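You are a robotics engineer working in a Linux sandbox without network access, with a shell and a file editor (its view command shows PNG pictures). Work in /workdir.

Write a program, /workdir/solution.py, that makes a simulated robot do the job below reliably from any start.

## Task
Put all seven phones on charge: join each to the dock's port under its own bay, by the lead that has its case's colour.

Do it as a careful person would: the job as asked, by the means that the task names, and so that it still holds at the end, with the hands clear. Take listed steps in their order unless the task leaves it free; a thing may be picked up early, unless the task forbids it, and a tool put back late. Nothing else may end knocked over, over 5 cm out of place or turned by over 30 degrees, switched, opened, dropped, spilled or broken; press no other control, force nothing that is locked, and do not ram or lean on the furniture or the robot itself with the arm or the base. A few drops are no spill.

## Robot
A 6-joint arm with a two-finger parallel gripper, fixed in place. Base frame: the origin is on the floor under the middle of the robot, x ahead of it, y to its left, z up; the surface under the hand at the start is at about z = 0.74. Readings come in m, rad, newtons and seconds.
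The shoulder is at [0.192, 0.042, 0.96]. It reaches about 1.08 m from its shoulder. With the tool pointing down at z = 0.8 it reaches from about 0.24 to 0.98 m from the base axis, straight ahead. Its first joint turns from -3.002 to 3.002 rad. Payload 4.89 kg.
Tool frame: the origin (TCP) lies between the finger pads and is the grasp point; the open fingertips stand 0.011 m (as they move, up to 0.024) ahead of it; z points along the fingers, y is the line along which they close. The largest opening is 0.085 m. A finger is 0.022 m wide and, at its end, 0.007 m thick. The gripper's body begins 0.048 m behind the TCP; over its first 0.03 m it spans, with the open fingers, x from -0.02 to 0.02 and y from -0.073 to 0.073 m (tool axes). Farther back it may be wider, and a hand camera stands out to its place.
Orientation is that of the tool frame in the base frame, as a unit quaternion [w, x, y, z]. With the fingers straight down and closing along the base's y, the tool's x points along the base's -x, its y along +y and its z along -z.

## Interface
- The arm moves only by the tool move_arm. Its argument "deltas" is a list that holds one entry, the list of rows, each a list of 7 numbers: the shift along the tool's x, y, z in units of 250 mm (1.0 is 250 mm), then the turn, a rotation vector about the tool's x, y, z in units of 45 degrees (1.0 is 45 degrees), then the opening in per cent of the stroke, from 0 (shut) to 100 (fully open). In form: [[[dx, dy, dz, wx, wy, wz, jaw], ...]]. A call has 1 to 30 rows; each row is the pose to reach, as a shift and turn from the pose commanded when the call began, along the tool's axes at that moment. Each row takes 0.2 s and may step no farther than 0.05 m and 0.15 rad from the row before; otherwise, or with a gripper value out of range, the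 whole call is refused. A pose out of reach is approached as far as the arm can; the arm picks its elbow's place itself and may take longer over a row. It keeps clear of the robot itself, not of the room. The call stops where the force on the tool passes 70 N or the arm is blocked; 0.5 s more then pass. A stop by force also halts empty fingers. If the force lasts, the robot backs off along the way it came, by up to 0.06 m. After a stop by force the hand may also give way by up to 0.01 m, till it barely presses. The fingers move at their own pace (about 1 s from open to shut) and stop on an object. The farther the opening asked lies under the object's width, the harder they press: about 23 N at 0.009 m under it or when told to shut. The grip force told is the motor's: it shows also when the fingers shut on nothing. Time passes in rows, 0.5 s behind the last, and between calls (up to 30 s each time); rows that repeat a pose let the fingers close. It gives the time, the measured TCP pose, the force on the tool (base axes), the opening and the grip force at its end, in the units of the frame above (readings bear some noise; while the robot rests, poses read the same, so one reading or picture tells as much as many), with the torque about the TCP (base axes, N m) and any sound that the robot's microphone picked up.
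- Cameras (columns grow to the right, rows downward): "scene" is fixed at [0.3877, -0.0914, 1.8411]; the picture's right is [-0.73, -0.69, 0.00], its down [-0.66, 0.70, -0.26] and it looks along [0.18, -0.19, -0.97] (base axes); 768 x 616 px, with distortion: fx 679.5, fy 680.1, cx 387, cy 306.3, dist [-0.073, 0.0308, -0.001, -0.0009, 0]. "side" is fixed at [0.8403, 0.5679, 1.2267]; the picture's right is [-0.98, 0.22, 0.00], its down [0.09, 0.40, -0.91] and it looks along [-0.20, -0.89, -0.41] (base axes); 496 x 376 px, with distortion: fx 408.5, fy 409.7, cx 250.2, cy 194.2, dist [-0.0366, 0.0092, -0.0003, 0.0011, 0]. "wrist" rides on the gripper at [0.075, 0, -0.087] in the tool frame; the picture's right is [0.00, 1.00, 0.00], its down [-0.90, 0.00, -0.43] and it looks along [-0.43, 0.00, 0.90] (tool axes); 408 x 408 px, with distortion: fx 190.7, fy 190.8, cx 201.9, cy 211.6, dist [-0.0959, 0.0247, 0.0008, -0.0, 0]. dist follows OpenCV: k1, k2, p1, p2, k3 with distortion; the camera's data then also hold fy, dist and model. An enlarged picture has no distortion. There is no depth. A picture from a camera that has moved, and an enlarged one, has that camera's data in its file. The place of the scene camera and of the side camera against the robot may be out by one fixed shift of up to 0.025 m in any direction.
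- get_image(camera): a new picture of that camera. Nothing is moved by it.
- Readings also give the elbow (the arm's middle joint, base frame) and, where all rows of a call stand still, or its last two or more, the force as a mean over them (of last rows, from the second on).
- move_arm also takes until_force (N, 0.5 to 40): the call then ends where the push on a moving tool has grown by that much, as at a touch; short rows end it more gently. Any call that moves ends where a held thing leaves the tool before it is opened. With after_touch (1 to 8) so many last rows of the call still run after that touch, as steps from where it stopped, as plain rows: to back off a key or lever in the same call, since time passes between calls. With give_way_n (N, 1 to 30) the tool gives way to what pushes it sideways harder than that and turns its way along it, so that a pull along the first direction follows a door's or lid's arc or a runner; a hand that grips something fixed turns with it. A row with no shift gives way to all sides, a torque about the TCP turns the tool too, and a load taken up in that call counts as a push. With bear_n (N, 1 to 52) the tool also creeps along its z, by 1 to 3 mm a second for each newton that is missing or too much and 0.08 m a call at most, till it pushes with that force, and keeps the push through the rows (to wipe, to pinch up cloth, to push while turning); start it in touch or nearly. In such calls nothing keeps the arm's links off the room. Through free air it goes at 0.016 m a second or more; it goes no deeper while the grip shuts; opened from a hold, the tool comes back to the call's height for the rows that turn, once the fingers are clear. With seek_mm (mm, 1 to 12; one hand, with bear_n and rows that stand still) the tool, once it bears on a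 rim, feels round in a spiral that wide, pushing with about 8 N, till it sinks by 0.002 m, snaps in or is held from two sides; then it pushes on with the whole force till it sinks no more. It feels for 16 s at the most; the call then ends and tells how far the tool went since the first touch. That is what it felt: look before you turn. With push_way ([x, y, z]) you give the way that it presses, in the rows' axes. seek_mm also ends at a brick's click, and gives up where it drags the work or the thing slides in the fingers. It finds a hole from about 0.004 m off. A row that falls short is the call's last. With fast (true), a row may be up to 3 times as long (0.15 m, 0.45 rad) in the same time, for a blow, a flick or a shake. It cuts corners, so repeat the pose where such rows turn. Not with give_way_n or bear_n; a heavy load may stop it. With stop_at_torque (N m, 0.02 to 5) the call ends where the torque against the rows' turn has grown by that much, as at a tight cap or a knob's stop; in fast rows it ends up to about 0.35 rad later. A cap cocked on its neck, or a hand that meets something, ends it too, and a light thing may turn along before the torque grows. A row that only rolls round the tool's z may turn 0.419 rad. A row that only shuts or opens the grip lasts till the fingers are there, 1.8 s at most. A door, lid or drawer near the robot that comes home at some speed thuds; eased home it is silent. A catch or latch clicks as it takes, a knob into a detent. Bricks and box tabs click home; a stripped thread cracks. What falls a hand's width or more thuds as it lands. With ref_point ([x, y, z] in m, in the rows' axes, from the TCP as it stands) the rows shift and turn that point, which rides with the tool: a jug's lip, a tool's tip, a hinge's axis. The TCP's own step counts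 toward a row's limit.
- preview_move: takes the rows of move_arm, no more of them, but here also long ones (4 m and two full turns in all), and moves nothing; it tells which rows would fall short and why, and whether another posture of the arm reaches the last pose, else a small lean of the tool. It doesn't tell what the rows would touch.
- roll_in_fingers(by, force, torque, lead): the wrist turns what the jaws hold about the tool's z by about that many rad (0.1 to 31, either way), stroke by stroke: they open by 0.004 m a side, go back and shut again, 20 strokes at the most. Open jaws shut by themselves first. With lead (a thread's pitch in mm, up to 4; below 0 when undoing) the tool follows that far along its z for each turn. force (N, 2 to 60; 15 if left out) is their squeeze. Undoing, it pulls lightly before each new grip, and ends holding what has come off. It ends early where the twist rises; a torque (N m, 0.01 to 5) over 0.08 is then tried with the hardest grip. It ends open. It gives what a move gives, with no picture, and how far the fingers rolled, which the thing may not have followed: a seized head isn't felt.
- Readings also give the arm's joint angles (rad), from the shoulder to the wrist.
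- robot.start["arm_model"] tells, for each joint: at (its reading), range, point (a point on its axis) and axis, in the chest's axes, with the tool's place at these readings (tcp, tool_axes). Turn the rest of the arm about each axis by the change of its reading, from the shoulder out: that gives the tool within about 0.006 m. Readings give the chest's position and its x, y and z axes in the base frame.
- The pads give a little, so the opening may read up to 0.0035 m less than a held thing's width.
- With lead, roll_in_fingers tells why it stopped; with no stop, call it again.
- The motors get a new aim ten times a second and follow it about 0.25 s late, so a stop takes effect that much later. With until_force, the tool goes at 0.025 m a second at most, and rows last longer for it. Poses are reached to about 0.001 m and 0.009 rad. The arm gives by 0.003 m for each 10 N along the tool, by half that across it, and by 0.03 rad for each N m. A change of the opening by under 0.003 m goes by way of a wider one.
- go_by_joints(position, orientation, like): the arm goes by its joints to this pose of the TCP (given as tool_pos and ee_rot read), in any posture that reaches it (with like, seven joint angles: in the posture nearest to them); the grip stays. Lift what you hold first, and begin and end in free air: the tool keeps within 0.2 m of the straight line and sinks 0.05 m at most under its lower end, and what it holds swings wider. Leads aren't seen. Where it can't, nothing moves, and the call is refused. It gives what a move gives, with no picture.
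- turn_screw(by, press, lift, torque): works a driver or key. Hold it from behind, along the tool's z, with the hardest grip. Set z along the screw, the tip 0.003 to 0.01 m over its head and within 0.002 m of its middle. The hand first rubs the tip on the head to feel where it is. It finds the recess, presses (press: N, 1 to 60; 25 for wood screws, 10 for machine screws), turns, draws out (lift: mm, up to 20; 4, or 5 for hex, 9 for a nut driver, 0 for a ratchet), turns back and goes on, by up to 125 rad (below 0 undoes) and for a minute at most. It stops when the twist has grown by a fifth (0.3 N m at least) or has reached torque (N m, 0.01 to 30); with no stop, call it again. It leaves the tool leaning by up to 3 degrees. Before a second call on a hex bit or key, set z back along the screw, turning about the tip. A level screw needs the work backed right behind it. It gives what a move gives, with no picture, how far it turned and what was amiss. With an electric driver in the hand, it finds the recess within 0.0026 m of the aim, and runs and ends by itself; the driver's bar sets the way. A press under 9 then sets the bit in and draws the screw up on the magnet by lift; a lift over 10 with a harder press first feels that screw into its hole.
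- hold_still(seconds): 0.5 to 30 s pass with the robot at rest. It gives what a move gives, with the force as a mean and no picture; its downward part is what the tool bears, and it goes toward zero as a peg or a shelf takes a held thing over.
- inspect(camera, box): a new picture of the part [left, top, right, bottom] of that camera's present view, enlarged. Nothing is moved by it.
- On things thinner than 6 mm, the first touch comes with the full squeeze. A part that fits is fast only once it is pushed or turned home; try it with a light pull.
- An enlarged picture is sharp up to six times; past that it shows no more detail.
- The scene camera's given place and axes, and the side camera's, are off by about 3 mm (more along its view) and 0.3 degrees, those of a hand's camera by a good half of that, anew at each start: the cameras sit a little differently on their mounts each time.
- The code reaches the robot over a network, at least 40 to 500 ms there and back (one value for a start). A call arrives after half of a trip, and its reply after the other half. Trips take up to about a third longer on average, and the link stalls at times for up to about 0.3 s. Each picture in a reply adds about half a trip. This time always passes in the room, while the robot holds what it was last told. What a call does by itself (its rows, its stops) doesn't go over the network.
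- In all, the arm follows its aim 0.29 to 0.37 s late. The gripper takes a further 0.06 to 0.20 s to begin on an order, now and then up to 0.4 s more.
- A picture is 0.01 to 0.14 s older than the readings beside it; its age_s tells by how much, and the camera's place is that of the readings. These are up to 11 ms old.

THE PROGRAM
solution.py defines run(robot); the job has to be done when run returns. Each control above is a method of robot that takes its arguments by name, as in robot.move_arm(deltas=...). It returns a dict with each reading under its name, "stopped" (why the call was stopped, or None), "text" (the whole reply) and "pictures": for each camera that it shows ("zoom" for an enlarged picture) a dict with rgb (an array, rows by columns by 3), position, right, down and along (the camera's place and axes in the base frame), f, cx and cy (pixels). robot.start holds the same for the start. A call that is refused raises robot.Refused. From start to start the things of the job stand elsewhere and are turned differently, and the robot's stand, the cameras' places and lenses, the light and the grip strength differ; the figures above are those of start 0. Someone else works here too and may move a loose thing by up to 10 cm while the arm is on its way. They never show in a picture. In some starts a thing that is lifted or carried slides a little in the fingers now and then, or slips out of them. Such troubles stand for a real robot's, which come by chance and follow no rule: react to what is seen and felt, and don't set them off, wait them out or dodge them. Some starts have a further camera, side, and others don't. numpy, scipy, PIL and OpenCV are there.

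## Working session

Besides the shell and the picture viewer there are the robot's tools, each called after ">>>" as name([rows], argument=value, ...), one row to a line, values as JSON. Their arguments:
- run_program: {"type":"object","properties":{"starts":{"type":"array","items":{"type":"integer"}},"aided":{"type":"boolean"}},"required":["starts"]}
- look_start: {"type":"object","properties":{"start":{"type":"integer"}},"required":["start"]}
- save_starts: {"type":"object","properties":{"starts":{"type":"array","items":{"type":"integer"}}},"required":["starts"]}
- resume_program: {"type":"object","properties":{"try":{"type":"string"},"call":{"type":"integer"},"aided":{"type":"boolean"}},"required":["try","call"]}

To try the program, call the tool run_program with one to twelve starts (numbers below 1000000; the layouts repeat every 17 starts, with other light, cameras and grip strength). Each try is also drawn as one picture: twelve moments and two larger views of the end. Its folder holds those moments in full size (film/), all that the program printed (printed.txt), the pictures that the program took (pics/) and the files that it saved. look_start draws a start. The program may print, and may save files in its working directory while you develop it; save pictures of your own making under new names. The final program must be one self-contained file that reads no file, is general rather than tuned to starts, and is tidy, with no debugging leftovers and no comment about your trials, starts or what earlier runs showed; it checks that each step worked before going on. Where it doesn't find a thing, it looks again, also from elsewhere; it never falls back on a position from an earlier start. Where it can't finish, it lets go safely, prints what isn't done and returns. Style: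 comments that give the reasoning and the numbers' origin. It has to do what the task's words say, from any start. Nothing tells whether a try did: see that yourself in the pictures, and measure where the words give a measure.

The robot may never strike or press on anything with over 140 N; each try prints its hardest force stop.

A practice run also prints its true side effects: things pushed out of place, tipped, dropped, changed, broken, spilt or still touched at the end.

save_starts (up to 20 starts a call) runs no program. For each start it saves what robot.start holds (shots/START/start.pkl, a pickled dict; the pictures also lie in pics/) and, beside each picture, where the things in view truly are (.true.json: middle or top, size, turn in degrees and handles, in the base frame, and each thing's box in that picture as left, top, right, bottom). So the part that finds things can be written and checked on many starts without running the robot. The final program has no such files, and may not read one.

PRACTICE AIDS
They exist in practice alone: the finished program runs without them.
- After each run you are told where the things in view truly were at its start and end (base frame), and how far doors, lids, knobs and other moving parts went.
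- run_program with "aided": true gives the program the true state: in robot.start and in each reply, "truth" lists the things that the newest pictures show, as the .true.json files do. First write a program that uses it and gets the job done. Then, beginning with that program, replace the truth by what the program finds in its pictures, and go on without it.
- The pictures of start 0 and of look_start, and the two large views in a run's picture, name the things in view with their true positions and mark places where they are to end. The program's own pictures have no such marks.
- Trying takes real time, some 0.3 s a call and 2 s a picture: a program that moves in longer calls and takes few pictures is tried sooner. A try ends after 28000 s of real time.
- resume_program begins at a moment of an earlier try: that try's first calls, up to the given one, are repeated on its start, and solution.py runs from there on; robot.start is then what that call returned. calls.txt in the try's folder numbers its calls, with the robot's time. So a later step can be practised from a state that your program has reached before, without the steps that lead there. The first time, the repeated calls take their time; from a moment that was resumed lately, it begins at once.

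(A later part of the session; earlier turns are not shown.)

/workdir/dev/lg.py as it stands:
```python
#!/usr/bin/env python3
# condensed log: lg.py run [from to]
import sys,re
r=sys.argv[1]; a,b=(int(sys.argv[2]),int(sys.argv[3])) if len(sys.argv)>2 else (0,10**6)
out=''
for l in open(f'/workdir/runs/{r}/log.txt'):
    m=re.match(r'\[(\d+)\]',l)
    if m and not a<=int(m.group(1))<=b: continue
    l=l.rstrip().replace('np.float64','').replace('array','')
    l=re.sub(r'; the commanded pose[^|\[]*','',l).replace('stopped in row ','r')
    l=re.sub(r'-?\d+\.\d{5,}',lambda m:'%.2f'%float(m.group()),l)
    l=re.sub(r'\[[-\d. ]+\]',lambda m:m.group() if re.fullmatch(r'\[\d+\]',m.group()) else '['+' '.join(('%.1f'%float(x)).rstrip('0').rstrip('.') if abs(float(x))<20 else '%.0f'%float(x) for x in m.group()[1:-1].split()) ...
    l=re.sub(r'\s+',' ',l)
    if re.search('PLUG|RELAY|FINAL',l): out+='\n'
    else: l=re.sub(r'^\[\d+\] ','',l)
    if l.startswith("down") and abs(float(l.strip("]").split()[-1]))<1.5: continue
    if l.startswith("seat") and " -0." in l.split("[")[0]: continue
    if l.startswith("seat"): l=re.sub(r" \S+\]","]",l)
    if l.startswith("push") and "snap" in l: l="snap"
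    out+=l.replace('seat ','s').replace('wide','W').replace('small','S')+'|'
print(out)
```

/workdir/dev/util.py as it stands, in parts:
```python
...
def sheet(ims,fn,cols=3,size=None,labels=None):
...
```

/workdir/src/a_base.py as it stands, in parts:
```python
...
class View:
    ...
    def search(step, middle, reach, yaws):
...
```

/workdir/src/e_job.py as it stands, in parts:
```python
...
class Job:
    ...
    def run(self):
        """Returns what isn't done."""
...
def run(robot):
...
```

View /workdir/v/s.png

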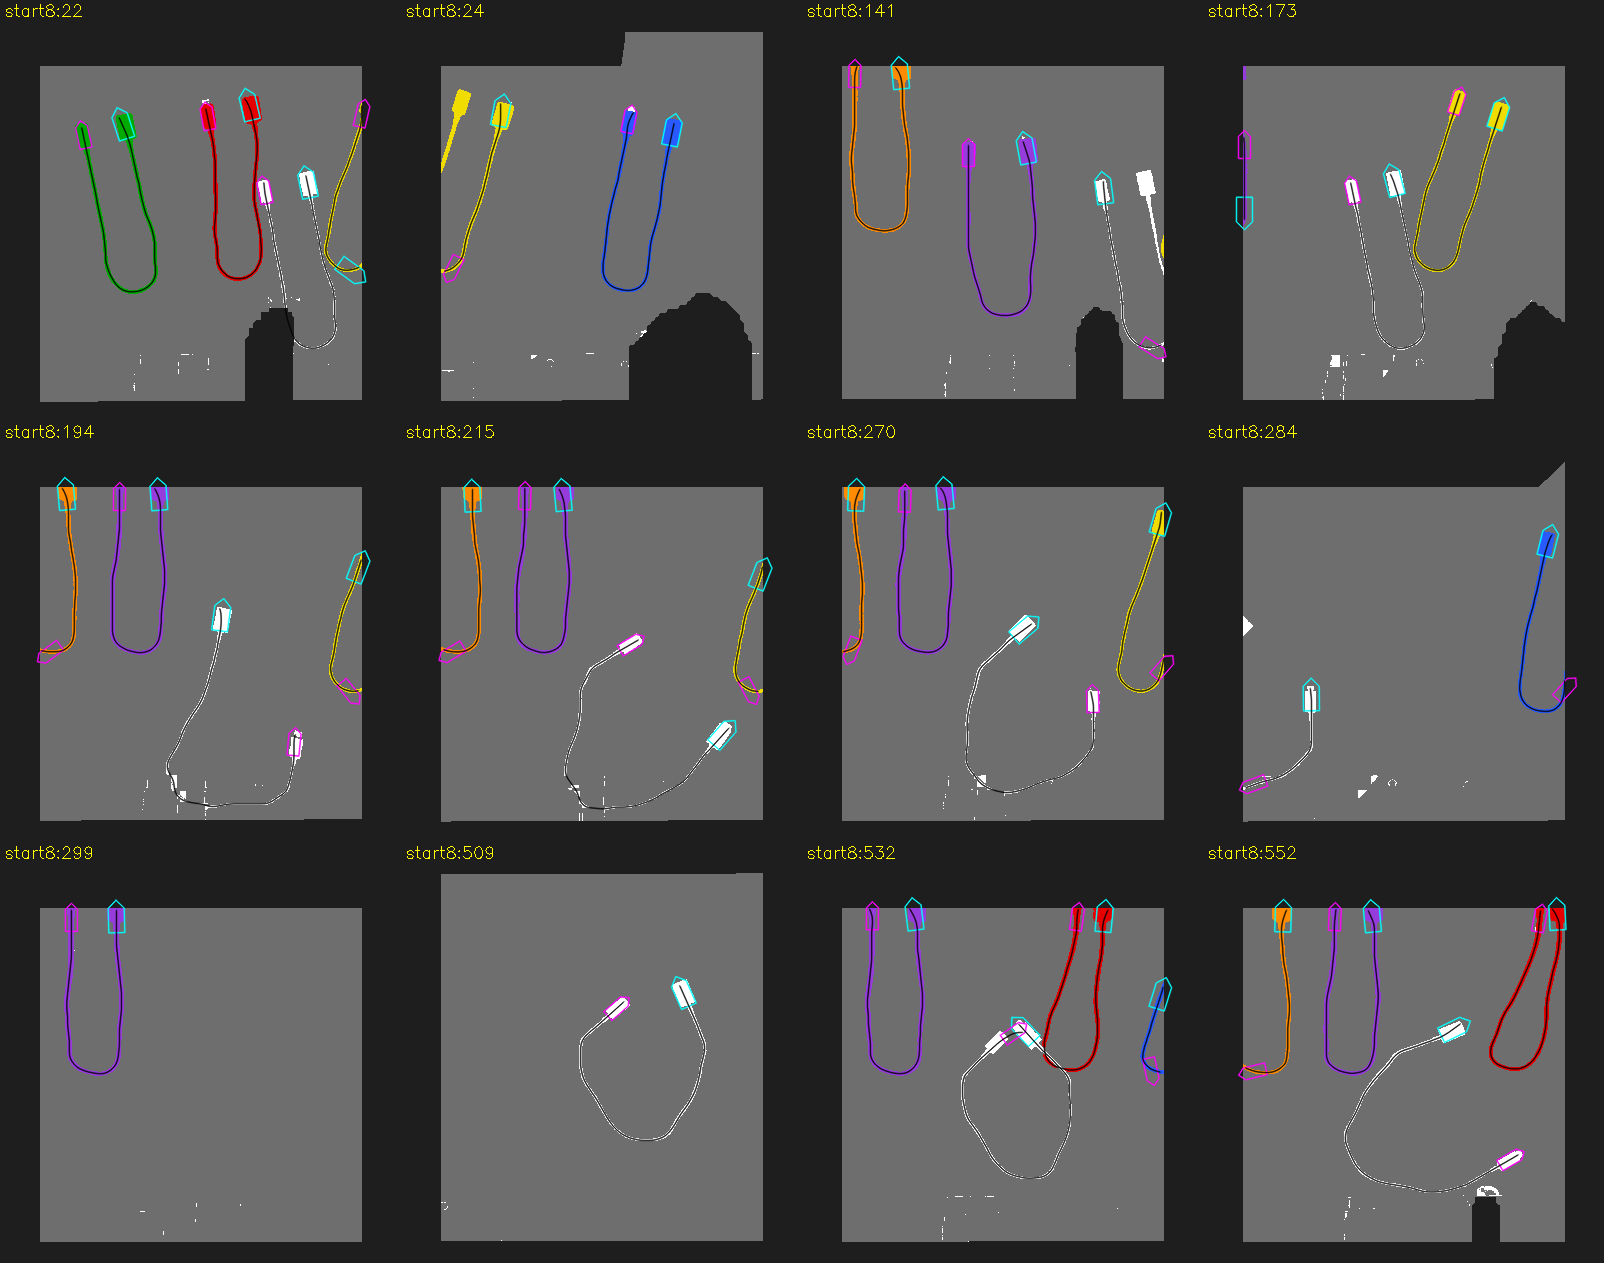

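>>> run_program(starts=[3,8,13,14,15,16,17,21,25,26,36,20])

```text
start 3: the program ran to its end; ended at 921 s after 360 calls; force stops 0; side effects: none; picture: runs/017_start3/film.png
truly, at the start (base frame, m): green charging lead middle [0.487, -0.12, 0.742]; green wide plug middle [0.535, -0.215, 0.744], turned -144.0 degrees; green small plug middle [0.558, -0.187, 0.743], turned -147.0 degrees; orange charging lead middle [0.693, -0.014, 0.742]; orange wide plug middle [0.748, -0.101, 0.744], turned -136.0 degrees; orange small plug middle [0.779, -0.07, 0.743], turned -136.0 degrees; purple charging lead middle [0.577, -0.128, 0.742]; purple wide plug middle [0.628, -0.218, 0.744], turned -139.0 degrees; purple small plug middle [0.661, -0.189, 0.743], turned -139.0 degrees; white charging lead middle [0.366, -0.266, 0.742]; white wide plug middle [0.408, -0.361, 0.744], turned -144.0 degrees; white small plug middle [0.443, -0.334, 0.743], turned -144.0 degrees; red charging lead middle [0.458, -0.196, 0.742]; red wide plug middle [0.496, -0.29, 0.744], turned -148.0 degrees; red small plug middle [0.516, -0.279, 0.743], turned -154.0 degrees; blue charging lead middle [0.198, -0.514, 0.742]
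truly, at the end (base frame, m): green charging lead middle [0.665, -0.094, 0.764]; green wide plug middle [0.721, -0.177, 0.764], turned -135.0 degrees; green small plug middle [0.742, -0.154, 0.799], turned -135.0 degrees; orange charging lead middle [0.603, -0.157, 0.765]; orange wide plug middle [0.659, -0.24, 0.765], turned -135.0 degrees; orange small plug middle [0.679, -0.217, 0.799], turned -135.0 degrees; purple charging lead middle [0.541, -0.218, 0.764]; purple wide plug middle [0.597, -0.302, 0.764], turned -135.0 degrees; purple small plug middle [0.617, -0.279, 0.799], turned -135.0 degrees; white charging lead middle [0.479, -0.281, 0.765]; white wide plug middle [0.534, -0.364, 0.764], turned -135.0 degrees; white small plug middle [0.554, -0.342, 0.799], turned -135.0 degrees; red charging lead middle [0.416, -0.344, 0.764]; red wide plug middle [0.472, -0.426, 0.764], turned -135.0 degrees; red small plug middle [0.492, -0.404, 0.799], turned -135.0 degrees; blue charging lead middle [0.354, -0.405, 0.764]
All seven phones are connected.
1376 52 {'calls': 360}

start 8: the program ran to its end; ended at 1057 s after 405 calls; force stops 0; side effects: none; picture: runs/017_start8/film.png
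truly, at the start (base frame, m): green charging lead middle [0.685, -0.202, 0.742]; green wide plug middle [0.757, -0.275, 0.744], turned -123.0 degrees; green small plug middle [0.781, -0.239, 0.743], turned -123.0 degrees; orange charging lead middle [0.927, -0.097, 0.742]; orange wide plug middle [1.015, -0.152, 0.744], turned -110.0 degrees; orange small plug middle [1.03, -0.111, 0.743], turned -110.0 degrees; purple charging lead middle [0.749, -0.093, 0.742]; purple wide plug middle [0.802, -0.182, 0.744], turned -137.0 degrees; purple small plug middle [0.834, -0.152, 0.743], turned -137.0 degrees; white charging lead middle [0.517, -0.29, 0.742]; white wide plug middle [0.588, -0.364, 0.744], turned -124.0 degrees; white small plug middle [0.613, -0.328, 0.743], turned -124.0 degrees; red charging lead middle [0.617, -0.293, 0.742]; red wide plug middle [0.68, -0.377, 0.744], turned -125.0 degrees; red small plug middle [0.706, -0.341, 0.743], turned -125.0 degrees; blue charging lead middle [0.392, -0.499, 0.742]
truly, at the end (base frame, m): green charging lead middle [0.842, -0.13, 0.765]; green wide plug middle [0.898, -0.213, 0.764], turned -135.0 degrees; green small plug middle [0.918, -0.19, 0.799], turned -135.0 degrees; orange charging lead middle [0.78, -0.191, 0.765]; orange wide plug middle [0.836, -0.275, 0.765], turned -135.0 degrees; orange small plug middle [0.856, -0.253, 0.799], turned -135.0 degrees; purple charging lead middle [0.718, -0.253, 0.765]; purple wide plug middle [0.773, -0.337, 0.764], turned -135.0 degrees; purple small plug middle [0.794, -0.315, 0.799], turned -135.0 degrees; white charging lead middle [0.655, -0.317, 0.764]; white wide plug middle [0.711, -0.399, 0.764], turned -135.0 degrees; white small plug middle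 [0.731, -0.377, 0.799], turned -135.0 degrees; red charging lead middle [0.601, -0.372, 0.765]; red wide plug middle [0.649, -0.462, 0.764], turned -135.0 degrees; red small plug middle [0.668, -0.438, 0.799], turned -135.0 degrees; blue charging lead middle [0.531, -0.44, 0.765]
All seven phones are connected.
1609 64 {'calls': 405}

start 13: the program ran to its end; ended at 1265 s after 442 calls; force stops 0; side effects: none; picture: runs/017_start13/film.png
truly, at the start (base frame, m): green charging lead middle [0.676, -0.219, 0.742]; green wide plug middle [0.745, -0.295, 0.744], turned -125.0 degrees; green small plug middle [0.77, -0.259, 0.743], turned -125.0 degrees; orange charging lead middle [0.887, -0.019, 0.742]; orange wide plug middle [0.909, -0.12, 0.744], turned -155.0 degrees; orange small plug middle [0.949, -0.102, 0.743], turned -155.0 degrees; purple charging lead middle [0.709, -0.093, 0.742]; purple wide plug middle [0.754, -0.186, 0.744], turned -142.0 degrees; purple small plug middle [0.788, -0.159, 0.743], turned -142.0 degrees; white charging lead middle [0.516, -0.304, 0.742]; white wide plug middle [0.571, -0.392, 0.744], turned -136.0 degrees; white small plug middle [0.602, -0.361, 0.743], turned -136.0 degrees; red charging lead middle [0.61, -0.307, 0.742]; red wide plug middle [0.681, -0.381, 0.744], turned -124.0 degrees; red small plug middle [0.706, -0.345, 0.743], turned -124.0 degrees; blue charging lead middle [0.411, -0.501, 0.742]
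truly, at the end (base frame, m): green charging lead middle [0.842, -0.13, 0.764]; green wide plug middle [0.898, -0.213, 0.764], turned -135.0 degrees; green small plug middle [0.918, -0.19, 0.799], turned -135.0 degrees; orange charging lead middle [0.78, -0.191, 0.765]; orange wide plug middle [0.836, -0.275, 0.764], turned -135.0 degrees; orange small plug middle [0.856, -0.253, 0.799], turned -135.0 degrees; purple charging lead middle [0.718, -0.253, 0.765]; purple wide plug middle [0.773, -0.337, 0.764], turned -135.0 degrees; purple small plug middle [0.794, -0.315, 0.799], turned -135.0 degrees; white charging lead middle [0.655, -0.317, 0.765]; white wide plug middle [0.711, -0.399, 0.764], turned -135.0 degrees; white small plug middle [0.731, -0.377, 0.799], turned -135.0 degrees; red charging lead middle [0.592, -0.379, 0.764]; red wide plug middle [0.649, -0.462, 0.764], turned -135.0 degrees; red small plug middle [0.669, -0.439, 0.799], turned -135.0 degrees; blue charging lead middle [0.532, -0.44, 0.764]
All seven phones are connected.
1951 65 {'calls': 442}

start 14: the program ran to its end; ended at 1243 s after 504 calls; force stops 0; side effects: none; picture: runs/017_start14/film.png
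truly, at the start (base frame, m): green charging lead middle [0.639, -0.155, 0.742]; green wide plug middle [0.687, -0.246, 0.744], turned -140.0 degrees; green small plug middle [0.721, -0.217, 0.743], turned -140.0 degrees; orange charging lead middle [0.708, 0.006, 0.742]; orange wide plug middle [0.773, -0.075, 0.744], turned -129.0 degrees; orange small plug middle [0.8, -0.041, 0.743], turned -129.0 degrees; purple charging lead middle [0.528, -0.105, 0.74]; purple wide plug middle [0.603, -0.181, 0.744], turned -125.0 degrees; purple small plug middle [0.619, -0.142, 0.744], turned -128.0 degrees; white charging lead middle [0.532, -0.301, 0.743]; white wide plug middle [0.582, -0.392, 0.744], turned -142.0 degrees; white small plug middle [0.613, -0.363, 0.744], turned -140.0 degrees; red charging lead middle [0.569, -0.273, 0.743]; red wide plug middle [0.648, -0.338, 0.744], turned -118.0 degrees; red small plug middle [0.67, -0.3, 0.743], turned -118.0 degrees; blue charging lead middle [0.365, -0.284, 0.742]
truly, at the end (base frame, m): green charging lead middle [0.807, -0.094, 0.764]; green wide plug middle [0.863, -0.177, 0.764], turned -135.0 degrees; green small plug middle [0.883, -0.155, 0.799], turned -135.0 degrees; orange charging lead middle [0.744, -0.156, 0.764]; orange wide plug middle [0.8, -0.24, 0.764], turned -135.0 degrees; orange small plug middle [0.82, -0.217, 0.799], turned -135.0 degrees; purple charging lead middle [0.682, -0.218, 0.764]; purple wide plug middle [0.738, -0.302, 0.764], turned -135.0 degrees; purple small plug middle [0.758, -0.28, 0.799], turned -135.0 degrees; white charging lead middle [0.62, -0.282, 0.764]; white wide plug middle [0.676, -0.364, 0.764], turned -135.0 degrees; white small plug middle [0.695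, -0.342, 0.799], turned -135.0 degrees; red charging lead middle [0.557, -0.344, 0.764]; red wide plug middle [0.614, -0.426, 0.764], turned -135.0 degrees; red small plug middle [0.634, -0.404, 0.799], turned -135.0 degrees; blue charging lead middle [0.495, -0.405, 0.765]
All seven phones are connected.
1959 83 {'calls': 504}

start 15: the program ran to its end; ended at 1081 s after 347 calls; force stops 0; side effects: none; picture: runs/017_start15/film.png
truly, at the start (base frame, m): green charging lead middle [0.677, -0.175, 0.742]; green wide plug middle [0.682, -0.278, 0.744], turned -164.0 degrees; green small plug middle [0.725, -0.266, 0.743], turned -164.0 degrees; orange charging lead middle [0.812, -0.098, 0.742]; orange wide plug middle [0.863, -0.187, 0.744], turned -138.0 degrees; orange small plug middle [0.896, -0.158, 0.743], turned -138.0 degrees; purple charging lead middle [0.716, -0.113, 0.742]; purple wide plug middle [0.753, -0.21, 0.744], turned -147.0 degrees; purple small plug middle [0.79, -0.186, 0.743], turned -147.0 degrees; white charging lead middle [0.505, -0.355, 0.742]; white wide plug middle [0.566, -0.438, 0.744], turned -131.0 degrees; white small plug middle [0.595, -0.405, 0.743], turned -131.0 degrees; red charging lead middle [0.562, -0.25, 0.742]; red wide plug middle [0.6, -0.346, 0.744], turned -146.0 degrees; red small plug middle [0.636, -0.322, 0.743], turned -146.0 degrees; blue charging lead middle [0.41, -0.493, 0.742]
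truly, at the end (base frame, m): green charging lead middle [0.806, -0.165, 0.765]; green wide plug middle [0.862, -0.248, 0.764], turned -135.0 degrees; green small plug middle [0.882, -0.226, 0.799], turned -135.0 degrees; orange charging lead middle [0.745, -0.227, 0.764]; orange wide plug middle [0.8, -0.311, 0.764], turned -135.0 degrees; orange small plug middle [0.82, -0.288, 0.799], turned -135.0 degrees; purple charging lead middle [0.683, -0.289, 0.765]; purple wide plug middle [0.738, -0.373, 0.764], turned -135.0 degrees; purple small plug middle [0.758, -0.351, 0.799], turned -135.0 degrees; white charging lead middle [0.62, -0.352, 0.764]; white wide plug middle [0.676, -0.435, 0.764], turned -135.0 degrees; white small plug middle [0.696, -0.413, 0.799], turned -135.0 degrees; red charging lead middle [0.556, -0.415, 0.765]; red wide plug middle [0.614, -0.497, 0.764], turned -135.0 degrees; red small plug middle [0.634, -0.475, 0.799], turned -135.0 degrees; blue charging lead middle [0.495, -0.476, 0.765]
All seven phones are connected.
1461 54 {'calls': 347}

start 16: the program ran to its end; ended at 972 s after 370 calls; force stops 0; side effects: none; picture: runs/017_start16/film.png
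truly, at the start (base frame, m): green charging lead middle [0.563, -0.164, 0.742]; green wide plug middle [0.579, -0.262, 0.744], turned -167.0 degrees; green small plug middle [0.621, -0.252, 0.743], turned -167.0 degrees; orange charging lead middle [0.649, -0.034, 0.742]; orange wide plug middle [0.71, -0.118, 0.744], turned -132.0 degrees; orange small plug middle [0.739, -0.085, 0.743], turned -132.0 degrees; purple charging lead middle [0.581, -0.088, 0.742]; purple wide plug middle [0.612, -0.187, 0.744], turned -150.0 degrees; purple small plug middle [0.65, -0.165, 0.743], turned -150.0 degrees; white charging lead middle [0.413, -0.325, 0.743]; white wide plug middle [0.46, -0.418, 0.744], turned -141.0 degrees; white small plug middle [0.493, -0.388, 0.743], turned -143.0 degrees; red charging lead middle [0.404, -0.266, 0.743]; red wide plug middle [0.484, -0.33, 0.744], turned -116.0 degrees; red small plug middle [0.504, -0.293, 0.743], turned -117.0 degrees; blue charging lead middle [0.3, -0.48, 0.742]
truly, at the end (base frame, m): green charging lead middle [0.691, -0.14, 0.764]; green wide plug middle [0.756, -0.212, 0.764], turned -135.0 degrees; green small plug middle [0.777, -0.19, 0.799], turned -135.0 degrees; orange charging lead middle [0.638, -0.192, 0.765]; orange wide plug middle [0.694, -0.275, 0.764], turned -135.0 degrees; orange small plug middle [0.714, -0.252, 0.799], turned -135.0 degrees; purple charging lead middle [0.576, -0.254, 0.764]; purple wide plug middle [0.632, -0.337, 0.764], turned -135.0 degrees; purple small plug middle [0.652, -0.315, 0.799], turned -135.0 degrees; white charging lead middle [0.514, -0.317, 0.765]; white wide plug middle [0.57, -0.399, 0.764], turned -135.0 degrees; white small plug middle [0.59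, -0.377, 0.799], turned -135.0 degrees; red charging lead middle [0.45, -0.38, 0.764]; red wide plug middle [0.507, -0.462, 0.764], turned -135.0 degrees; red small plug middle [0.528, -0.439, 0.799], turned -135.0 degrees; blue charging lead middle [0.39, -0.44, 0.764]
All seven phones are connected.
1457 59 {'calls': 370}

start 17: the program ran to its end; ended at 929 s after 369 calls; force stops 0; side effects: none; picture: runs/017_start17/film.png
truly, at the start (base frame, m): green charging lead middle [0.671, -0.099, 0.742]; green wide plug middle [0.675, -0.202, 0.744], turned -166.0 degrees; green small plug middle [0.717, -0.191, 0.743], turned -166.0 degrees; orange charging lead middle [0.709, 0.063, 0.743]; orange wide plug middle [0.736, -0.037, 0.744], turned -152.0 degrees; orange small plug middle [0.776, -0.017, 0.743], turned -152.0 degrees; purple charging lead middle [0.73, -0.04, 0.742]; purple wide plug middle [0.79, -0.124, 0.744], turned -132.0 degrees; purple small plug middle [0.82, -0.092, 0.743], turned -132.0 degrees; white charging lead middle [0.467, -0.225, 0.743]; white wide plug middle [0.498, -0.324, 0.744], turned -150.0 degrees; white small plug middle [0.536, -0.301, 0.743], turned -150.0 degrees; red charging lead middle [0.502, -0.169, 0.743]; red wide plug middle [0.587, -0.228, 0.744], turned -113.0 degrees; red small plug middle [0.604, -0.187, 0.743], turned -113.0 degrees; blue charging lead middle [0.331, -0.397, 0.744]
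truly, at the end (base frame, m): green charging lead middle [0.772, -0.059, 0.764]; green wide plug middle [0.827, -0.142, 0.764], turned -135.0 degrees; green small plug middle [0.847, -0.119, 0.799], turned -135.0 degrees; orange charging lead middle [0.709, -0.121, 0.765]; orange wide plug middle [0.765, -0.204, 0.764], turned -135.0 degrees; orange small plug middle [0.785, -0.182, 0.799], turned -135.0 degrees; purple charging lead middle [0.647, -0.183, 0.765]; purple wide plug middle [0.703, -0.267, 0.764], turned -135.0 degrees; purple small plug middle [0.723, -0.244, 0.799], turned -135.0 degrees; white charging lead middle [0.584, -0.246, 0.764]; white wide plug middle [0.641, -0.329, 0.764], turned -135.0 degrees; white small plug middle [0.661, -0.306, 0.799], turned -135.0 degrees; red charging lead middle [0.522, -0.308, 0.764]; red wide plug middle [0.578, -0.391, 0.764], turned -135.0 degrees; red small plug middle [0.598, -0.369, 0.799], turned -135.0 degrees; blue charging lead middle [0.46, -0.37, 0.765]
All seven phones are connected.
1398 57 {'calls': 369}

start 21: the program ran to its end; ended at 912 s after 350 calls; force stops 0; side effects: none; picture: runs/017_start21/film.png
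truly, at the start (base frame, m): green charging lead middle [0.619, -0.219, 0.742]; green wide plug middle [0.675, -0.308, 0.744], turned -139.0 degrees; green small plug middle [0.704, -0.276, 0.743], turned -135.0 degrees; orange charging lead middle [0.731, -0.108, 0.742]; orange wide plug middle [0.821, -0.159, 0.744], turned -107.0 degrees; orange small plug middle [0.834, -0.116, 0.743], turned -107.0 degrees; purple charging lead middle [0.647, -0.204, 0.744]; purple wide plug middle [0.755, -0.242, 0.744], turned -103.0 degrees; purple small plug middle [0.739, -0.177, 0.743], turned -95.0 degrees; white charging lead middle [0.46, -0.338, 0.742]; white wide plug middle [0.533, -0.411, 0.744], turned -123.0 degrees; white small plug middle [0.557, -0.374, 0.743], turned -123.0 degrees; red charging lead middle [0.512, -0.231, 0.742]; red wide plug middle [0.591, -0.298, 0.744], turned -118.0 degrees; red small plug middle [0.611, -0.259, 0.743], turned -118.0 degrees; blue charging lead middle [0.338, -0.557, 0.742]
truly, at the end (base frame, m): green charging lead middle [0.771, -0.13, 0.764]; green wide plug middle [0.827, -0.213, 0.764], turned -135.0 degrees; green small plug middle [0.847, -0.19, 0.799], turned -135.0 degrees; orange charging lead middle [0.708, -0.192, 0.765]; orange wide plug middle [0.765, -0.275, 0.764], turned -135.0 degrees; orange small plug middle [0.785, -0.252, 0.799], turned -135.0 degrees; purple charging lead middle [0.65, -0.252, 0.765]; purple wide plug middle [0.703, -0.337, 0.764], turned -135.0 degrees; purple small plug middle [0.723, -0.315, 0.799], turned -135.0 degrees; white charging lead middle [0.585, -0.316, 0.765]; white wide plug middle [0.641, -0.399, 0.764], turned -135.0 degrees; white small plug middle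 [0.661, -0.377, 0.799], turned -135.0 degrees; red charging lead middle [0.52, -0.38, 0.763]; red wide plug middle [0.578, -0.461, 0.764], turned -135.0 degrees; red small plug middle [0.598, -0.439, 0.799], turned -135.0 degrees; blue charging lead middle [0.46, -0.441, 0.764]
All seven phones are connected.
1351 52 {'calls': 350}

start 25: the program ran to its end; ended at 947 s after 349 calls; force stops 0; side effects: none; picture: runs/017_start25/film.png
truly, at the start (base frame, m): green charging lead middle [0.685, -0.202, 0.742]; green wide plug middle [0.757, -0.275, 0.744], turned -123.0 degrees; green small plug middle [0.781, -0.239, 0.743], turned -123.0 degrees; orange charging lead middle [0.927, -0.097, 0.742]; orange wide plug middle [1.015, -0.152, 0.744], turned -110.0 degrees; orange small plug middle [1.03, -0.111, 0.743], turned -110.0 degrees; purple charging lead middle [0.749, -0.093, 0.742]; purple wide plug middle [0.802, -0.182, 0.744], turned -137.0 degrees; purple small plug middle [0.834, -0.152, 0.743], turned -137.0 degrees; white charging lead middle [0.517, -0.29, 0.742]; white wide plug middle [0.588, -0.364, 0.744], turned -124.0 degrees; white small plug middle [0.613, -0.328, 0.743], turned -124.0 degrees; red charging lead middle [0.617, -0.293, 0.742]; red wide plug middle [0.68, -0.377, 0.744], turned -125.0 degrees; red small plug middle [0.706, -0.341, 0.743], turned -125.0 degrees; blue charging lead middle [0.392, -0.499, 0.742]
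truly, at the end (base frame, m): green charging lead middle [0.842, -0.13, 0.764]; green wide plug middle [0.898, -0.213, 0.764], turned -135.0 degrees; green small plug middle [0.918, -0.19, 0.799], turned -135.0 degrees; orange charging lead middle [0.78, -0.191, 0.765]; orange wide plug middle [0.836, -0.275, 0.764], turned -135.0 degrees; orange small plug middle [0.856, -0.252, 0.799], turned -135.0 degrees; purple charging lead middle [0.718, -0.253, 0.765]; purple wide plug middle [0.773, -0.337, 0.764], turned -135.0 degrees; purple small plug middle [0.794, -0.315, 0.799], turned -135.0 degrees; white charging lead middle [0.656, -0.316, 0.764]; white wide plug middle [0.711, -0.399, 0.764], turned -135.0 degrees; white small plug middle [0.731, -0.377, 0.799], turned -135.0 degrees; red charging lead middle [0.601, -0.373, 0.764]; red wide plug middle [0.649, -0.462, 0.764], turned -135.0 degrees; red small plug middle [0.669, -0.439, 0.799], turned -135.0 degrees; blue charging lead middle [0.531, -0.44, 0.764]
All seven phones are connected.
1402 57 {'calls': 349}

start 26: the program ran to its end; ended at 976 s after 376 calls; force stops 0; side effects: none; picture: runs/017_start26/film.png
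truly, at the start (base frame, m): green charging lead middle [0.336, -0.389, 0.742]; green wide plug middle [0.41, -0.46, 0.744], turned -121.0 degrees; green small plug middle [0.433, -0.422, 0.743], turned -121.0 degrees; orange charging lead middle [0.696, -0.267, 0.742]; orange wide plug middle [0.716, -0.369, 0.744], turned -156.0 degrees; orange small plug middle [0.757, -0.351, 0.743], turned -156.0 degrees; purple charging lead middle [0.474, -0.369, 0.742]; purple wide plug middle [0.54, -0.449, 0.744], turned -128.0 degrees; purple small plug middle [0.567, -0.414, 0.743], turned -128.0 degrees; white charging lead middle [0.285, -0.491, 0.743]; white wide plug middle [0.305, -0.593, 0.744], turned -156.0 degrees; white small plug middle [0.344, -0.574, 0.743], turned -157.0 degrees; red charging lead middle [0.282, -0.46, 0.744]; red wide plug middle [0.362, -0.526, 0.744], turned -116.0 degrees; red small plug middle [0.382, -0.487, 0.743], turned -121.0 degrees; blue charging lead middle [0.09, -0.781, 0.742]
truly, at the end (base frame, m): green charging lead middle [0.559, -0.343, 0.764]; green wide plug middle [0.615, -0.425, 0.764], turned -135.0 degrees; green small plug middle [0.635, -0.403, 0.799], turned -135.0 degrees; orange charging lead middle [0.497, -0.404, 0.764]; orange wide plug middle [0.552, -0.488, 0.764], turned -135.0 degrees; orange small plug middle [0.573, -0.465, 0.799], turned -135.0 degrees; purple charging lead middle [0.435, -0.466, 0.764]; purple wide plug middle [0.49, -0.55, 0.764], turned -135.0 degrees; purple small plug middle [0.51, -0.528, 0.799], turned -135.0 degrees; white charging lead middle [0.373, -0.529, 0.764]; white wide plug middle [0.428, -0.612, 0.764], turned -135.0 degrees; white small plug middle [0.448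, -0.59, 0.799], turned -135.0 degrees; red charging lead middle [0.309, -0.592, 0.764]; red wide plug middle [0.366, -0.674, 0.764], turned -135.0 degrees; red small plug middle [0.386, -0.652, 0.799], turned -135.0 degrees; blue charging lead middle [0.249, -0.652, 0.764]
All seven phones are connected.
1482 58 {'calls': 376}

start 36: the program ran to its end; ended at 1122 s after 440 calls; force stops 0; side effects: none; picture: runs/017_start36/film.png
truly, at the start (base frame, m): green charging lead middle [0.611, -0.112, 0.742]; green wide plug middle [0.632, -0.213, 0.744], turned -156.0 degrees; green small plug middle [0.672, -0.195, 0.743], turned -156.0 degrees; orange charging lead middle [0.77, -0.076, 0.742]; orange wide plug middle [0.865, -0.117, 0.744], turned -101.0 degrees; orange small plug middle [0.873, -0.073, 0.743], turned -101.0 degrees; purple charging lead middle [0.679, -0.166, 0.742]; purple wide plug middle [0.71, -0.261, 0.744], turned -105.0 degrees; purple small plug middle [0.721, -0.218, 0.743], turned -105.0 degrees; white charging lead middle [0.473, -0.288, 0.742]; white wide plug middle [0.564, -0.337, 0.744], turned -106.0 degrees; white small plug middle [0.576, -0.295, 0.743], turned -106.0 degrees; red charging lead middle [0.604, -0.248, 0.742]; red wide plug middle [0.63, -0.348, 0.744], turned -153.0 degrees; red small plug middle [0.669, -0.328, 0.743], turned -153.0 degrees; blue charging lead middle [0.374, -0.623, 0.742]
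truly, at the end (base frame, m): green charging lead middle [0.806, -0.095, 0.764]; green wide plug middle [0.863, -0.177, 0.764], turned -135.0 degrees; green small plug middle [0.883, -0.155, 0.799], turned -135.0 degrees; orange charging lead middle [0.749, -0.152, 0.765]; orange wide plug middle [0.8, -0.24, 0.764], turned -135.0 degrees; orange small plug middle [0.82, -0.217, 0.799], turned -135.0 degrees; purple charging lead middle [0.739, -0.214, 0.77]; purple wide plug middle [0.738, -0.302, 0.765], turned -135.0 degrees; purple small plug middle [0.758, -0.28, 0.799], turned -135.0 degrees; white charging lead middle [0.62, -0.282, 0.764]; white wide plug middle [0.676, -0.364, 0.764], turned -135.0 degrees; white small plug middle [0.696, -0.342, 0.799], turned -135.0 degrees; red charging lead middle [0.557, -0.344, 0.764]; red wide plug middle [0.613, -0.427, 0.764], turned -135.0 degrees; red small plug middle [0.633, -0.404, 0.799], turned -135.0 degrees; blue charging lead middle [0.496, -0.405, 0.765]
All seven phones are connected.
1759 67 {'calls': 440}

start 20: the program ran to its end; ended at 908 s after 353 calls; force stops 0; side effects: none; picture: runs/017_start20/film.png
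truly, at the start (base frame, m): green charging lead middle [0.487, -0.12, 0.742]; green wide plug middle [0.535, -0.215, 0.744], turned -144.0 degrees; green small plug middle [0.558, -0.187, 0.743], turned -147.0 degrees; orange charging lead middle [0.693, -0.014, 0.742]; orange wide plug middle [0.748, -0.101, 0.744], turned -136.0 degrees; orange small plug middle [0.779, -0.07, 0.743], turned -136.0 degrees; purple charging lead middle [0.577, -0.128, 0.742]; purple wide plug middle [0.628, -0.218, 0.744], turned -139.0 degrees; purple small plug middle [0.661, -0.189, 0.743], turned -139.0 degrees; white charging lead middle [0.366, -0.266, 0.742]; white wide plug middle [0.408, -0.361, 0.744], turned -144.0 degrees; white small plug middle [0.443, -0.334, 0.743], turned -144.0 degrees; red charging lead middle [0.458, -0.196, 0.742]; red wide plug middle [0.496, -0.29, 0.744], turned -148.0 degrees; red small plug middle [0.516, -0.279, 0.743], turned -154.0 degrees; blue charging lead middle [0.198, -0.514, 0.742]
truly, at the end (base frame, m): green charging lead middle [0.665, -0.094, 0.764]; green wide plug middle [0.721, -0.178, 0.764], turned -135.0 degrees; green small plug middle [0.741, -0.155, 0.799], turned -135.0 degrees; orange charging lead middle [0.602, -0.157, 0.765]; orange wide plug middle [0.659, -0.24, 0.764], turned -135.0 degrees; orange small plug middle [0.679, -0.217, 0.799], turned -135.0 degrees; purple charging lead middle [0.541, -0.218, 0.764]; purple wide plug middle [0.597, -0.302, 0.764], turned -135.0 degrees; purple small plug middle [0.617, -0.28, 0.799], turned -135.0 degrees; white charging lead middle [0.478, -0.281, 0.764]; white wide plug middle [0.534, -0.364, 0.764], turned -135.0 degrees; white small plug middle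 [0.555, -0.342, 0.799], turned -135.0 degrees; red charging lead middle [0.415, -0.344, 0.764]; red wide plug middle [0.472, -0.427, 0.764], turned -135.0 degrees; red small plug middle [0.492, -0.404, 0.799], turned -135.0 degrees; blue charging lead middle [0.354, -0.405, 0.765]
All seven phones are connected.
1343 50 {'calls': 353}
```

```bash
cd /workdir && cat > dev/odd.py <<'E'
#!/usr/bin/env python3
# only the unusual lines of runs
import sys,subprocess,re
for r in sys.argv[1:]:
    print('==',r)
    L=subprocess.run(['python3','/workdir/dev/lg.py',r],capture_output=True,text=True).stdout.strip().split('\n')
    n=0
    for l in L:
        odd=bool(re.search(r'>|EXAM|BRUSH|UNPLUG|push',l))
        if 'RELAY' in l:
            n+=1
            m=re.search(r'cable (-?\d+) (-?[\d.]+) .*pinch ([\d.]+)\|laid \[(\S+) (\S+) (\S+)\] \[(\S+) (\S+) (\S+)\] (\d+)',l)
            if not m: odd=True
            else:
                v=[float(x) for x in m.groups()]
                odd|= abs(v[0])>9 or v[1]<.55 or v[4]>-10 or v[4]<-52 or abs(v[5])>22 or abs(v[8])>22 or abs(v[9]-382)>12 or v[3]<-115
        elif ' PLUG' in l:
            m=re.search(r'plug ([\d.]+) .* (\S+)\|grip .*\|snap\|',l)
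            odd|= not m or float(m.group(1))<.82 or float(m.group(2))>0
        elif 'FINAL' in l:
            v=[(float(a),float(b)) for a,b in re.findall(r's\d [WS] ([\d.]+) \[(\S+?)\]',l)]
            print('   final',len(v),'min score',min(a for a,b in v),'depth',min(b for a,b in v),max(b for a,b in v),'relays',n)
        elif l.startswith('dock'):
            odd|= l.count('dock')!=3 or float(l.split()[1])<.66 or 'fit 20 20' not in l
        if odd: print(re.sub(r'under \[\] ','',l)[:330])
E
python3 dev/odd.py 017_start{3,8,13,14,15,16,17,21,25,26,36,20}
python3 - <<'E'
import sys; sys.path[:0]=['/workdir/dev']
from util import *
ims=[];lb=[]
for s in (3,8,13,14,15,16,17,21,25,26,36,20):
    im=cv2.imread(f'/workdir/runs/017_start{s}/film.png')[:,:,::-1]
    fs=sorted(glob.glob(f'/workdir/runs/017_start{s}/film/*'))
    if s==3: print(fs)
    ims.append(cv2.imread([f for f in fs if f.endswith('png')][-1])[:,:,::-1]); lb.append(s)
print(ims[0].shape)
sheet(ims,'s',4,(480,384),lb)
E
```

```text
== 017_start3
[102] PLUG 1 W [-90 107]|plug 0.91 [(0.75)] [-89 108] 4 0.0|grip 0.0159 5|push [7.2 0.3 -1] [4.8 -1.6 -1.3] 0.0159|> r3: it sank and bears again, or is held from two sides| snap | [-8 5.2 0.4] []|snap|s1 W 0.91 [0.8]|
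   final 14 min score 0.89 depth 0.8 2.0 relays 11
== 017_start8
dock 0.73 [736 -382 740] -45.0|dock 0.7 [736 -380 740] -45.0|table 740.23 0.035 edge -0.29|fit 20 20 0.23 [1.1 -0.1 -1.6 -0.5 -1.4 -1.4] [-0.1 0 -0]|dock [738 -383 740] -44.91|EXAMINE 1 -0.03 309 190|EXAMINE 1 -0.3 389 194|EXAMINE 1 -0.14 389 194|
[70] PLUG 0 W [-92 195]|plug 0.92 [(0.75)] [-94 193] 4 0.0|grip 0.016 5|push [7.4 -0.9 -0.6] [2.6 -1.6 -0.7] 0.016|> r3: it sank and bears again, or is held from two sides| snap | [-7.3 4.1 0.6] []|snap|s0 W 0.92 [0.6]|
[109] PLUG 1 W [-86 111]|plug 0.92 [(0.75)] [-88 111] 6 0.0|grip 0.0161 5|push [7.5 -1 -0.4] [5.9 -1.1 -2.6] 0.0161|> r3: it sank and bears again, or is held from two sides| snap | [-7.4 4.8 1.2] []|snap|s1 W 0.92 [1]|
[122] PLUG 1 S [-60 190]|plug 0.9 [(0.74)] [-51 195] 4 0.0|grip 0.0125 5|push [1.9 0.6 -0.7] [-1.3 0 -0.3] 0.0125|> r3: it sank and bears again, or is held from two sides| snap | [-5.7 5.4 0.1] []|snap|s1 W 0.92 [1]|s1 S 0.91 [1.8]|
[164] PLUG 2 W [-90 13]|plug 0.92 [(0.75)] [-91 16.1] 2 0.0|grip 0.0159 5|push [5 -0.5 -1.1] [-0.2 -2.2 -1.2] 0.0159|> r3: it sank and bears again, or is held from two sides| snap | [-6 5.2 -0.9] []|snap|s2 W 0.92 [1]|
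[177] PLUG 2 S [-57 85]|plug 0.82 [(0.71)] [-30 84] -8 0.0|plug 0.65 [(0.55)] [-45 86] 171 0.0|plug 0.43 [] [-37 52] -168 0.017|
[179] UNPLUG 2 W|down [-0.3 0.1 2.4]|grip 0.0165 5|> None | pop | [0.4 0.1 -0.6] []|
[208] PLUG 2 W [-91 18.1]|plug 0.92 [(0.74)] [-93 15.5] 3 0.0|grip 0.0158 5|push [7.5 -0.5 -0.8] [3.8 -1.2 -2.3] 0.0158|> r3: it sank and bears again, or is held from two sides| snap | [-7.3 1.6 -0.7] []|snap|s2 W 0.92 [0.4]|
[305] PLUG 4 S [-57 -79]|plug 0.8 [(0.68)] [-37 -74] 0 0.0|grip 0.0124 5|push [8.4 -0.1 -0.9] [-6.3 -0.3 -0.9] 0.0124|> r3: it sank and bears again, or is held from two sides| snap | [-7.2 4.9 0.8] []|snap|s4 W 0.91 [1]|s4 S 0.91 [0]|
[377] PLUG 6 S [-61 -256]|plug 0.8 [(0.68)] [-39 -252] 0 0.0|grip 0.0124 5|push [8.6 -0.5 -0.8] [-6.7 -0.3 0.3] 0.0124|> r3: it sank and bears again, or is held from two sides| snap | [-5.9 5.4 -0.4] []|snap|s6 W 0.91 [0.8]|s6 S 0.91 [0.2]|
   final 14 min score 0.91 depth 0.0 2.0 relays 12
== 017_start13
[158] PLUG 2 W [-89 19.1]|plug 0.92 [(0.75)] [-88 22] 4 0.0|grip 0.0156 5|push [6.3 -0.1 -0.9] [3.2 -1 -2.2] 0.0156|> r3: it sank and bears again, or is held from two sides| snap | [-6.5 4.7 0.4] []|snap|s2 W 0.92 [1]|
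[182] RELAY 6 for 3 from [-162 -194] to -570 385 True|cable 0 0.79 [-0.6 -0]|pinch 0.0027|laid [-74 -8 -28] [-71 62 -21] 385 [-26 73]|
[197] RELAY 3 for 3 from [-277 -86] to -40 381 False|cable 12 0.68 [-1.2 0.6]|pinch 0.0027|laid [-100 -18 11] [-123 59 12] 377 [-38 61]|
[313] RELAY 6 for 6 from [-220 -568] to -304 385 True|cable 0 0.79 [-0.6 -0]|pinch 0.0031|laid [-110 -2 -24] [-106 56 -25] 385 [-27 70]|
[327] RELAY 6 for 6 from [-256 -305] to -304 385 True|cable 0 0.8 [-1.2 -0]|pinch 0.0032|laid [-109 -0 -24] [-106 52 -31] 385 [-26 68]|
[339] RELAY 6 for 6 from [-256 -304] to -304 385 True|cable 0 0.79 [-1.2 -0]|pinch 0.0035|laid [-111 -5 -33] [-105 52 -27] 385 [-24 66]|
[362] PLUG 6 S [-66 -234]|plug 0.85 [(0.7)] [-90 -228] 23 0.03|
[364] UNPLUG 6 W|down [-0.8 0.6 1.7]|grip 0.0161 5|> None | pop | [0.2 0.6 0.5] []|
[381] RELAY 6 for 6 from [-226 -359] to -314 385 True|cable 0 0.8 [-0.6 -0]|pinch 0.0032|laid [-108 -2 -24] [-104 54 -26] 385 [-26 69]|
[393] RELAY 6 for 6 from [-255 -314] to -314 385 True|cable 0 0.77 [-0.6 0.6]|pinch 0.0031|laid [-111 -4 -26] [-106 53 -20] 381 [-24 65]|
   final 14 min score 0.91 depth 0.6 2.0 relays 16
== 017_start14
[64] PLUG 0 S [-59 277]|plug 0.91 [(0.74)] [-51 286] 8 0.0|grip 0.0123 5|snap|s0 W 0.92 [0.8]|s0 S 0.91 [1.6]|EXAMINE 2 -0.03 169 190|EXAMINE 2 -0.3 337 190|EXAMINE 2 -0.14 385 192|
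[221] PLUG 3 S [-55 13.8]|plug 0.89 [(0.71)] [-50 22] 6 0.0|grip 0.0124 5|snap|s3 W 0.9 [1.4]|s3 S 0.89 [1.6]|EXAMINE 5 -0.03 161 190|EXAMINE 5 -0.3 161 190|EXAMINE 5 -0.14 381 190|
[236] RELAY 5 for 4 from [-350 -185] to -320 381 True|cable 0 0.75 [-1.8 -0.6]|pinch 0.0|EXAMINE 5 -0.03 161 190|EXAMINE 5 -0.3 161 190|EXAMINE 5 -0.14 381 190|
[255] RELAY 5 for 4 from [-350 -196] to -320 381 True|cable -12 0.76 [-1.2 -0]|down [-0.3 1.4 2.1]|pinch 0.0005|EXAMINE 5 -0.03 161 190|EXAMINE 5 -0.3 161 190|EXAMINE 5 -0.14 385 192|
[274] RELAY 5 for 4 from [-346 -174] to -310 385 False|cable 12 0.78 [-0.6 0.6]|down [-0.2 0.6 2.4]|pinch 0.0003|
[289] RELAY 6 for 4 from [-199 -157] to -350 under [5] 385 False|cable 24 0.81 [-0 0.6]|pinch 0.0026|laid [-101 -8 0] [-151 70 19] 381 [-42 73]|
[340] PLUG 4 S [-57 -88]|plug 0.91 [(0.75)] [-30 -90] -4 0.0|plug 0.56 [(0.48)] [-44 -87] 162 0.008|
[342] UNPLUG 4 W|down [1.7 0.2 1.7]|grip 0.016 5|> None | pop | [0 0 -0.3] []|s4 S 0.16 [-11]|
   final 14 min score 0.89 depth 0.8 2.4 relays 19
== 017_start15
   final 14 min score 0.89 depth 1.0 1.8 relays 11
== 017_start16
[165] PLUG 2 S [-59 99]|plug 0.91 [(0.75)] [-52 105] 3 0.0|grip 0.0126 5|snap|s2 W 0.92 [1.2]|s2 S 0.91 [1.6]|EXAMINE 3 -0.03 173 190|EXAMINE 3 -0.3 185 190|EXAMINE 3 -0.14 185 190|BRUSH [-93 -268] 86|down [0.8 0.4 2.7]|
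[185] RELAY 3 for 3 from [-129 -273] to -40 405 False|cable 21 0.74 [-0 1.2]|pinch 0.0016|laid [-111 28 -1] [-130 -65 -15] 381 [-66 38]|
   final 14 min score 0.88 depth 0.6 1.8 relays 12
== 017_start17
dock 0.64 [665 -313 740] -45.0|dock 0.65 [665 -311 740] -45.0|table 740.33 0.04 edge -0.29|fit 20 20 0.14 [-0.2 -0.2 -3.2 -0.2 2 -2.7] [0.1 0 -0]|dock [667 -313 740] -44.97|
[112] PLUG 1 S [-62 190]|plug 0.91 [(0.76)] [-51 195] 4 0.003|grip 0.0124 5|snap|s1 W 0.92 [1.2]|s1 S 0.92 [1.4]|
[247] PLUG 4 S [-56 -79]|plug 0.91 [(0.74)] [-46 -72] 2 0.0|grip 0.0125 5|snap|s4 W 0.9 [1.2]|s4 S 0.91 [1.6]|EXAMINE 6 -0.03 185 190|EXAMINE 6 -0.3 193 190|EXAMINE 6 -0.14 185 190|BRUSH [-182 -347] 51|down [-0.1 0.3 1.9]|
[306] PLUG 5 S [-64 -160]|plug 0.91 [(0.75)] [-54 -150] 11 0.002|grip 0.0124 5|snap|s5 W 0.91 [1]|s5 S 0.91 [1.6]|
   final 14 min score 0.9 depth 0.8 1.6 relays 12
== 017_start21
[40] RELAY 2 for 0 from [-193 78] to -490 385 False|cable 27 0.83 [-0.6 0.6]|pinch 0.0023|laid [-70 -6 5] [-123 75 27] 385 [-44 82]|
[188] PLUG 3 W [-93 -72]|plug 0.86 [(0.77)] [-94 -74] 1 0.0|grip 0.016 5|push [7 -0.1 -1] [3.1 -0 -1.1] 0.016|> r3: it sank and bears again, or is held from two sides| snap | [-6 5.3 0.1] []|snap|s3 W 0.89 [1]|
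   final 14 min score 0.88 depth 0.4 2.2 relays 11
== 017_start25
dock 0.77 [736 -382 740] -45.5|dock 0.73 [736 -384 740] -45.0|table 740.13 0.035 edge -0.29|fit 20 20 0.15 [-0.2 -0.1 -0.2 0.3 2.2 -2.1] [-0 -0 0]|dock [738 -384 740] -45.00|EXAMINE 1 -0.03 313 190|EXAMINE 1 -0.3 389 194|EXAMINE 1 -0.14 389 194|
[323] PLUG 6 S [-61 -259]|plug 0.91 [(0.76)] [-44 -254] -1 0.002|grip 0.0126 5|snap|s6 W 0.91 [1.4]|s6 S 0.91 [1.8]|
   final 14 min score 0.91 depth 0.4 1.8 relays 11
== 017_start26
[153] PLUG 2 S [-60 107]|plug 0.91 [(0.74)] [-59 115] 10 0.0|grip 0.0127 5|snap|s2 W 0.92 [1]|s2 S 0.91 [1.6]|EXAMINE 3 -0.03 153 190|EXAMINE 3 -0.3 141 190|EXAMINE 3 -0.14 173 190|BRUSH [-231 -17.3] -21|down [-0.1 0.1 1.8]|
[173] RELAY 3 for 3 from [-245 3.3] to -40 377 True|cable 0 0.59 [-1.2 0.6]|pinch 0.003|laid [-88 27 -3] [-96 -39 -0] 381 [-39 35]|
   final 14 min score 0.86 depth 1.0 1.8 relays 12
== 017_start36
[41] RELAY 2 for 0 from [-182 159] to -260 385 True|cable 0 0.81 [-0.6 -0.6]|pinch 0.0029|laid [-78 10 -30] [-155 -61 -85] 385 [-71 34]|
[143] RELAY 2 for 2 from [-254 -239] to 48 385 True|cable 18 0.84 [-0.6 0.6]|pinch 0.0026|laid [-117 -45 46] [-151 37 58] 385 [-67 47]|
[157] RELAY 2 for 2 from [-273 25] to 48 385 False|cable 0 0.84 [-1.8 -0]|pinch 0.0029|laid [-109 -52 33] [-131 19 42] 381 [-70 39]|
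[180] PLUG 2 S [-93 85]|plug 0.89 [(0.73)] [-74 84] 6 0.047|
[182] UNPLUG 2 W|down [-0.5 0.1 1.9]|grip 0.0159 5|> None | pop | [-0.5 0.2 0.4] []|
[199] RELAY 2 for 2 from [-192 124] to 38 385 False|cable 0 0.82 [-0.6 1.2]|pinch 0.0027|laid [-113 -60 28] [-130 15 36] 381 [-76 42]|
[211] RELAY 2 for 2 from [-258 38] to 38 381 False|cable 0 0.83 [-1.2 -0]|pinch 0.0028|laid [-114 -60 30] [-130 15 38] 381 [-76 40]|
[234] PLUG 2 S [-90 71]|plug 0.91 [(0.76)] [-90 69] -21 0.0|grip 0.0123 5|> r13: the held thing left the tool| | [-0.2 0.1 0.7] []|s2 W 0.92 [1.2]|
[244] PLUG 2 S [-90 71]|plug 0.9 [(0.74)] [-65 76] -10 0.005|grip 0.0124 5|snap|s2 W 0.91 [1.4]|s2 S 0.92 [1.6]|
[337] RELAY 6 for 5 from [-253 -291] to -570 385 True|cable 0 0.79 [-1.2 -1.2]|pinch 0.003|laid [-58 -40 0] [-55 27 -2] 385 [-40 32]|EXAMINE 5 -0.03 325 190|EXAMINE 5 -0.3 381 190|EXAMINE 5 -0.14 381 190|
   final 14 min score 0.9 depth 1.2 2.0 relays 15
== 017_start20
dock 0.64 [557 -345 740] -45.0|dock 0.69 [556 -347 740] -44.5|table 740.43 0.04 edge -0.29|fit 20 20 0.17 [0.5 1.3 -1.2 -1.8 -0.1 0.7] [0.1 0.1 -0.1]|dock [561 -348 740] -44.98|
   final 14 min score 0.86 depth 0.8 1.8 relays 11
['/workdir/runs/017_start3/film/00_0s.png', '/workdir/runs/017_start3/film/01_42s.png', '/workdir/runs/017_start3/film/02_75s.png', '/workdir/runs/017_start3/film/03_117s.png', '/workdir/runs/017_start3/film/04_154s.png', '/workdir/runs/017_start3/film/05_217s.png', '/workdir/runs/017_start3/film/06_276s.png', '/workdir/runs/017_start3/film/07_390s.png', '/workdir/runs/017_start3/film/08_491s.png', '/workdir/runs/017_start3/film/09_680s.png', '/workdir/runs/017_start3/film/10_795s.png', '/workdir/runs/017_start3/film/11_921s.png']
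(400, 640, 3)
```

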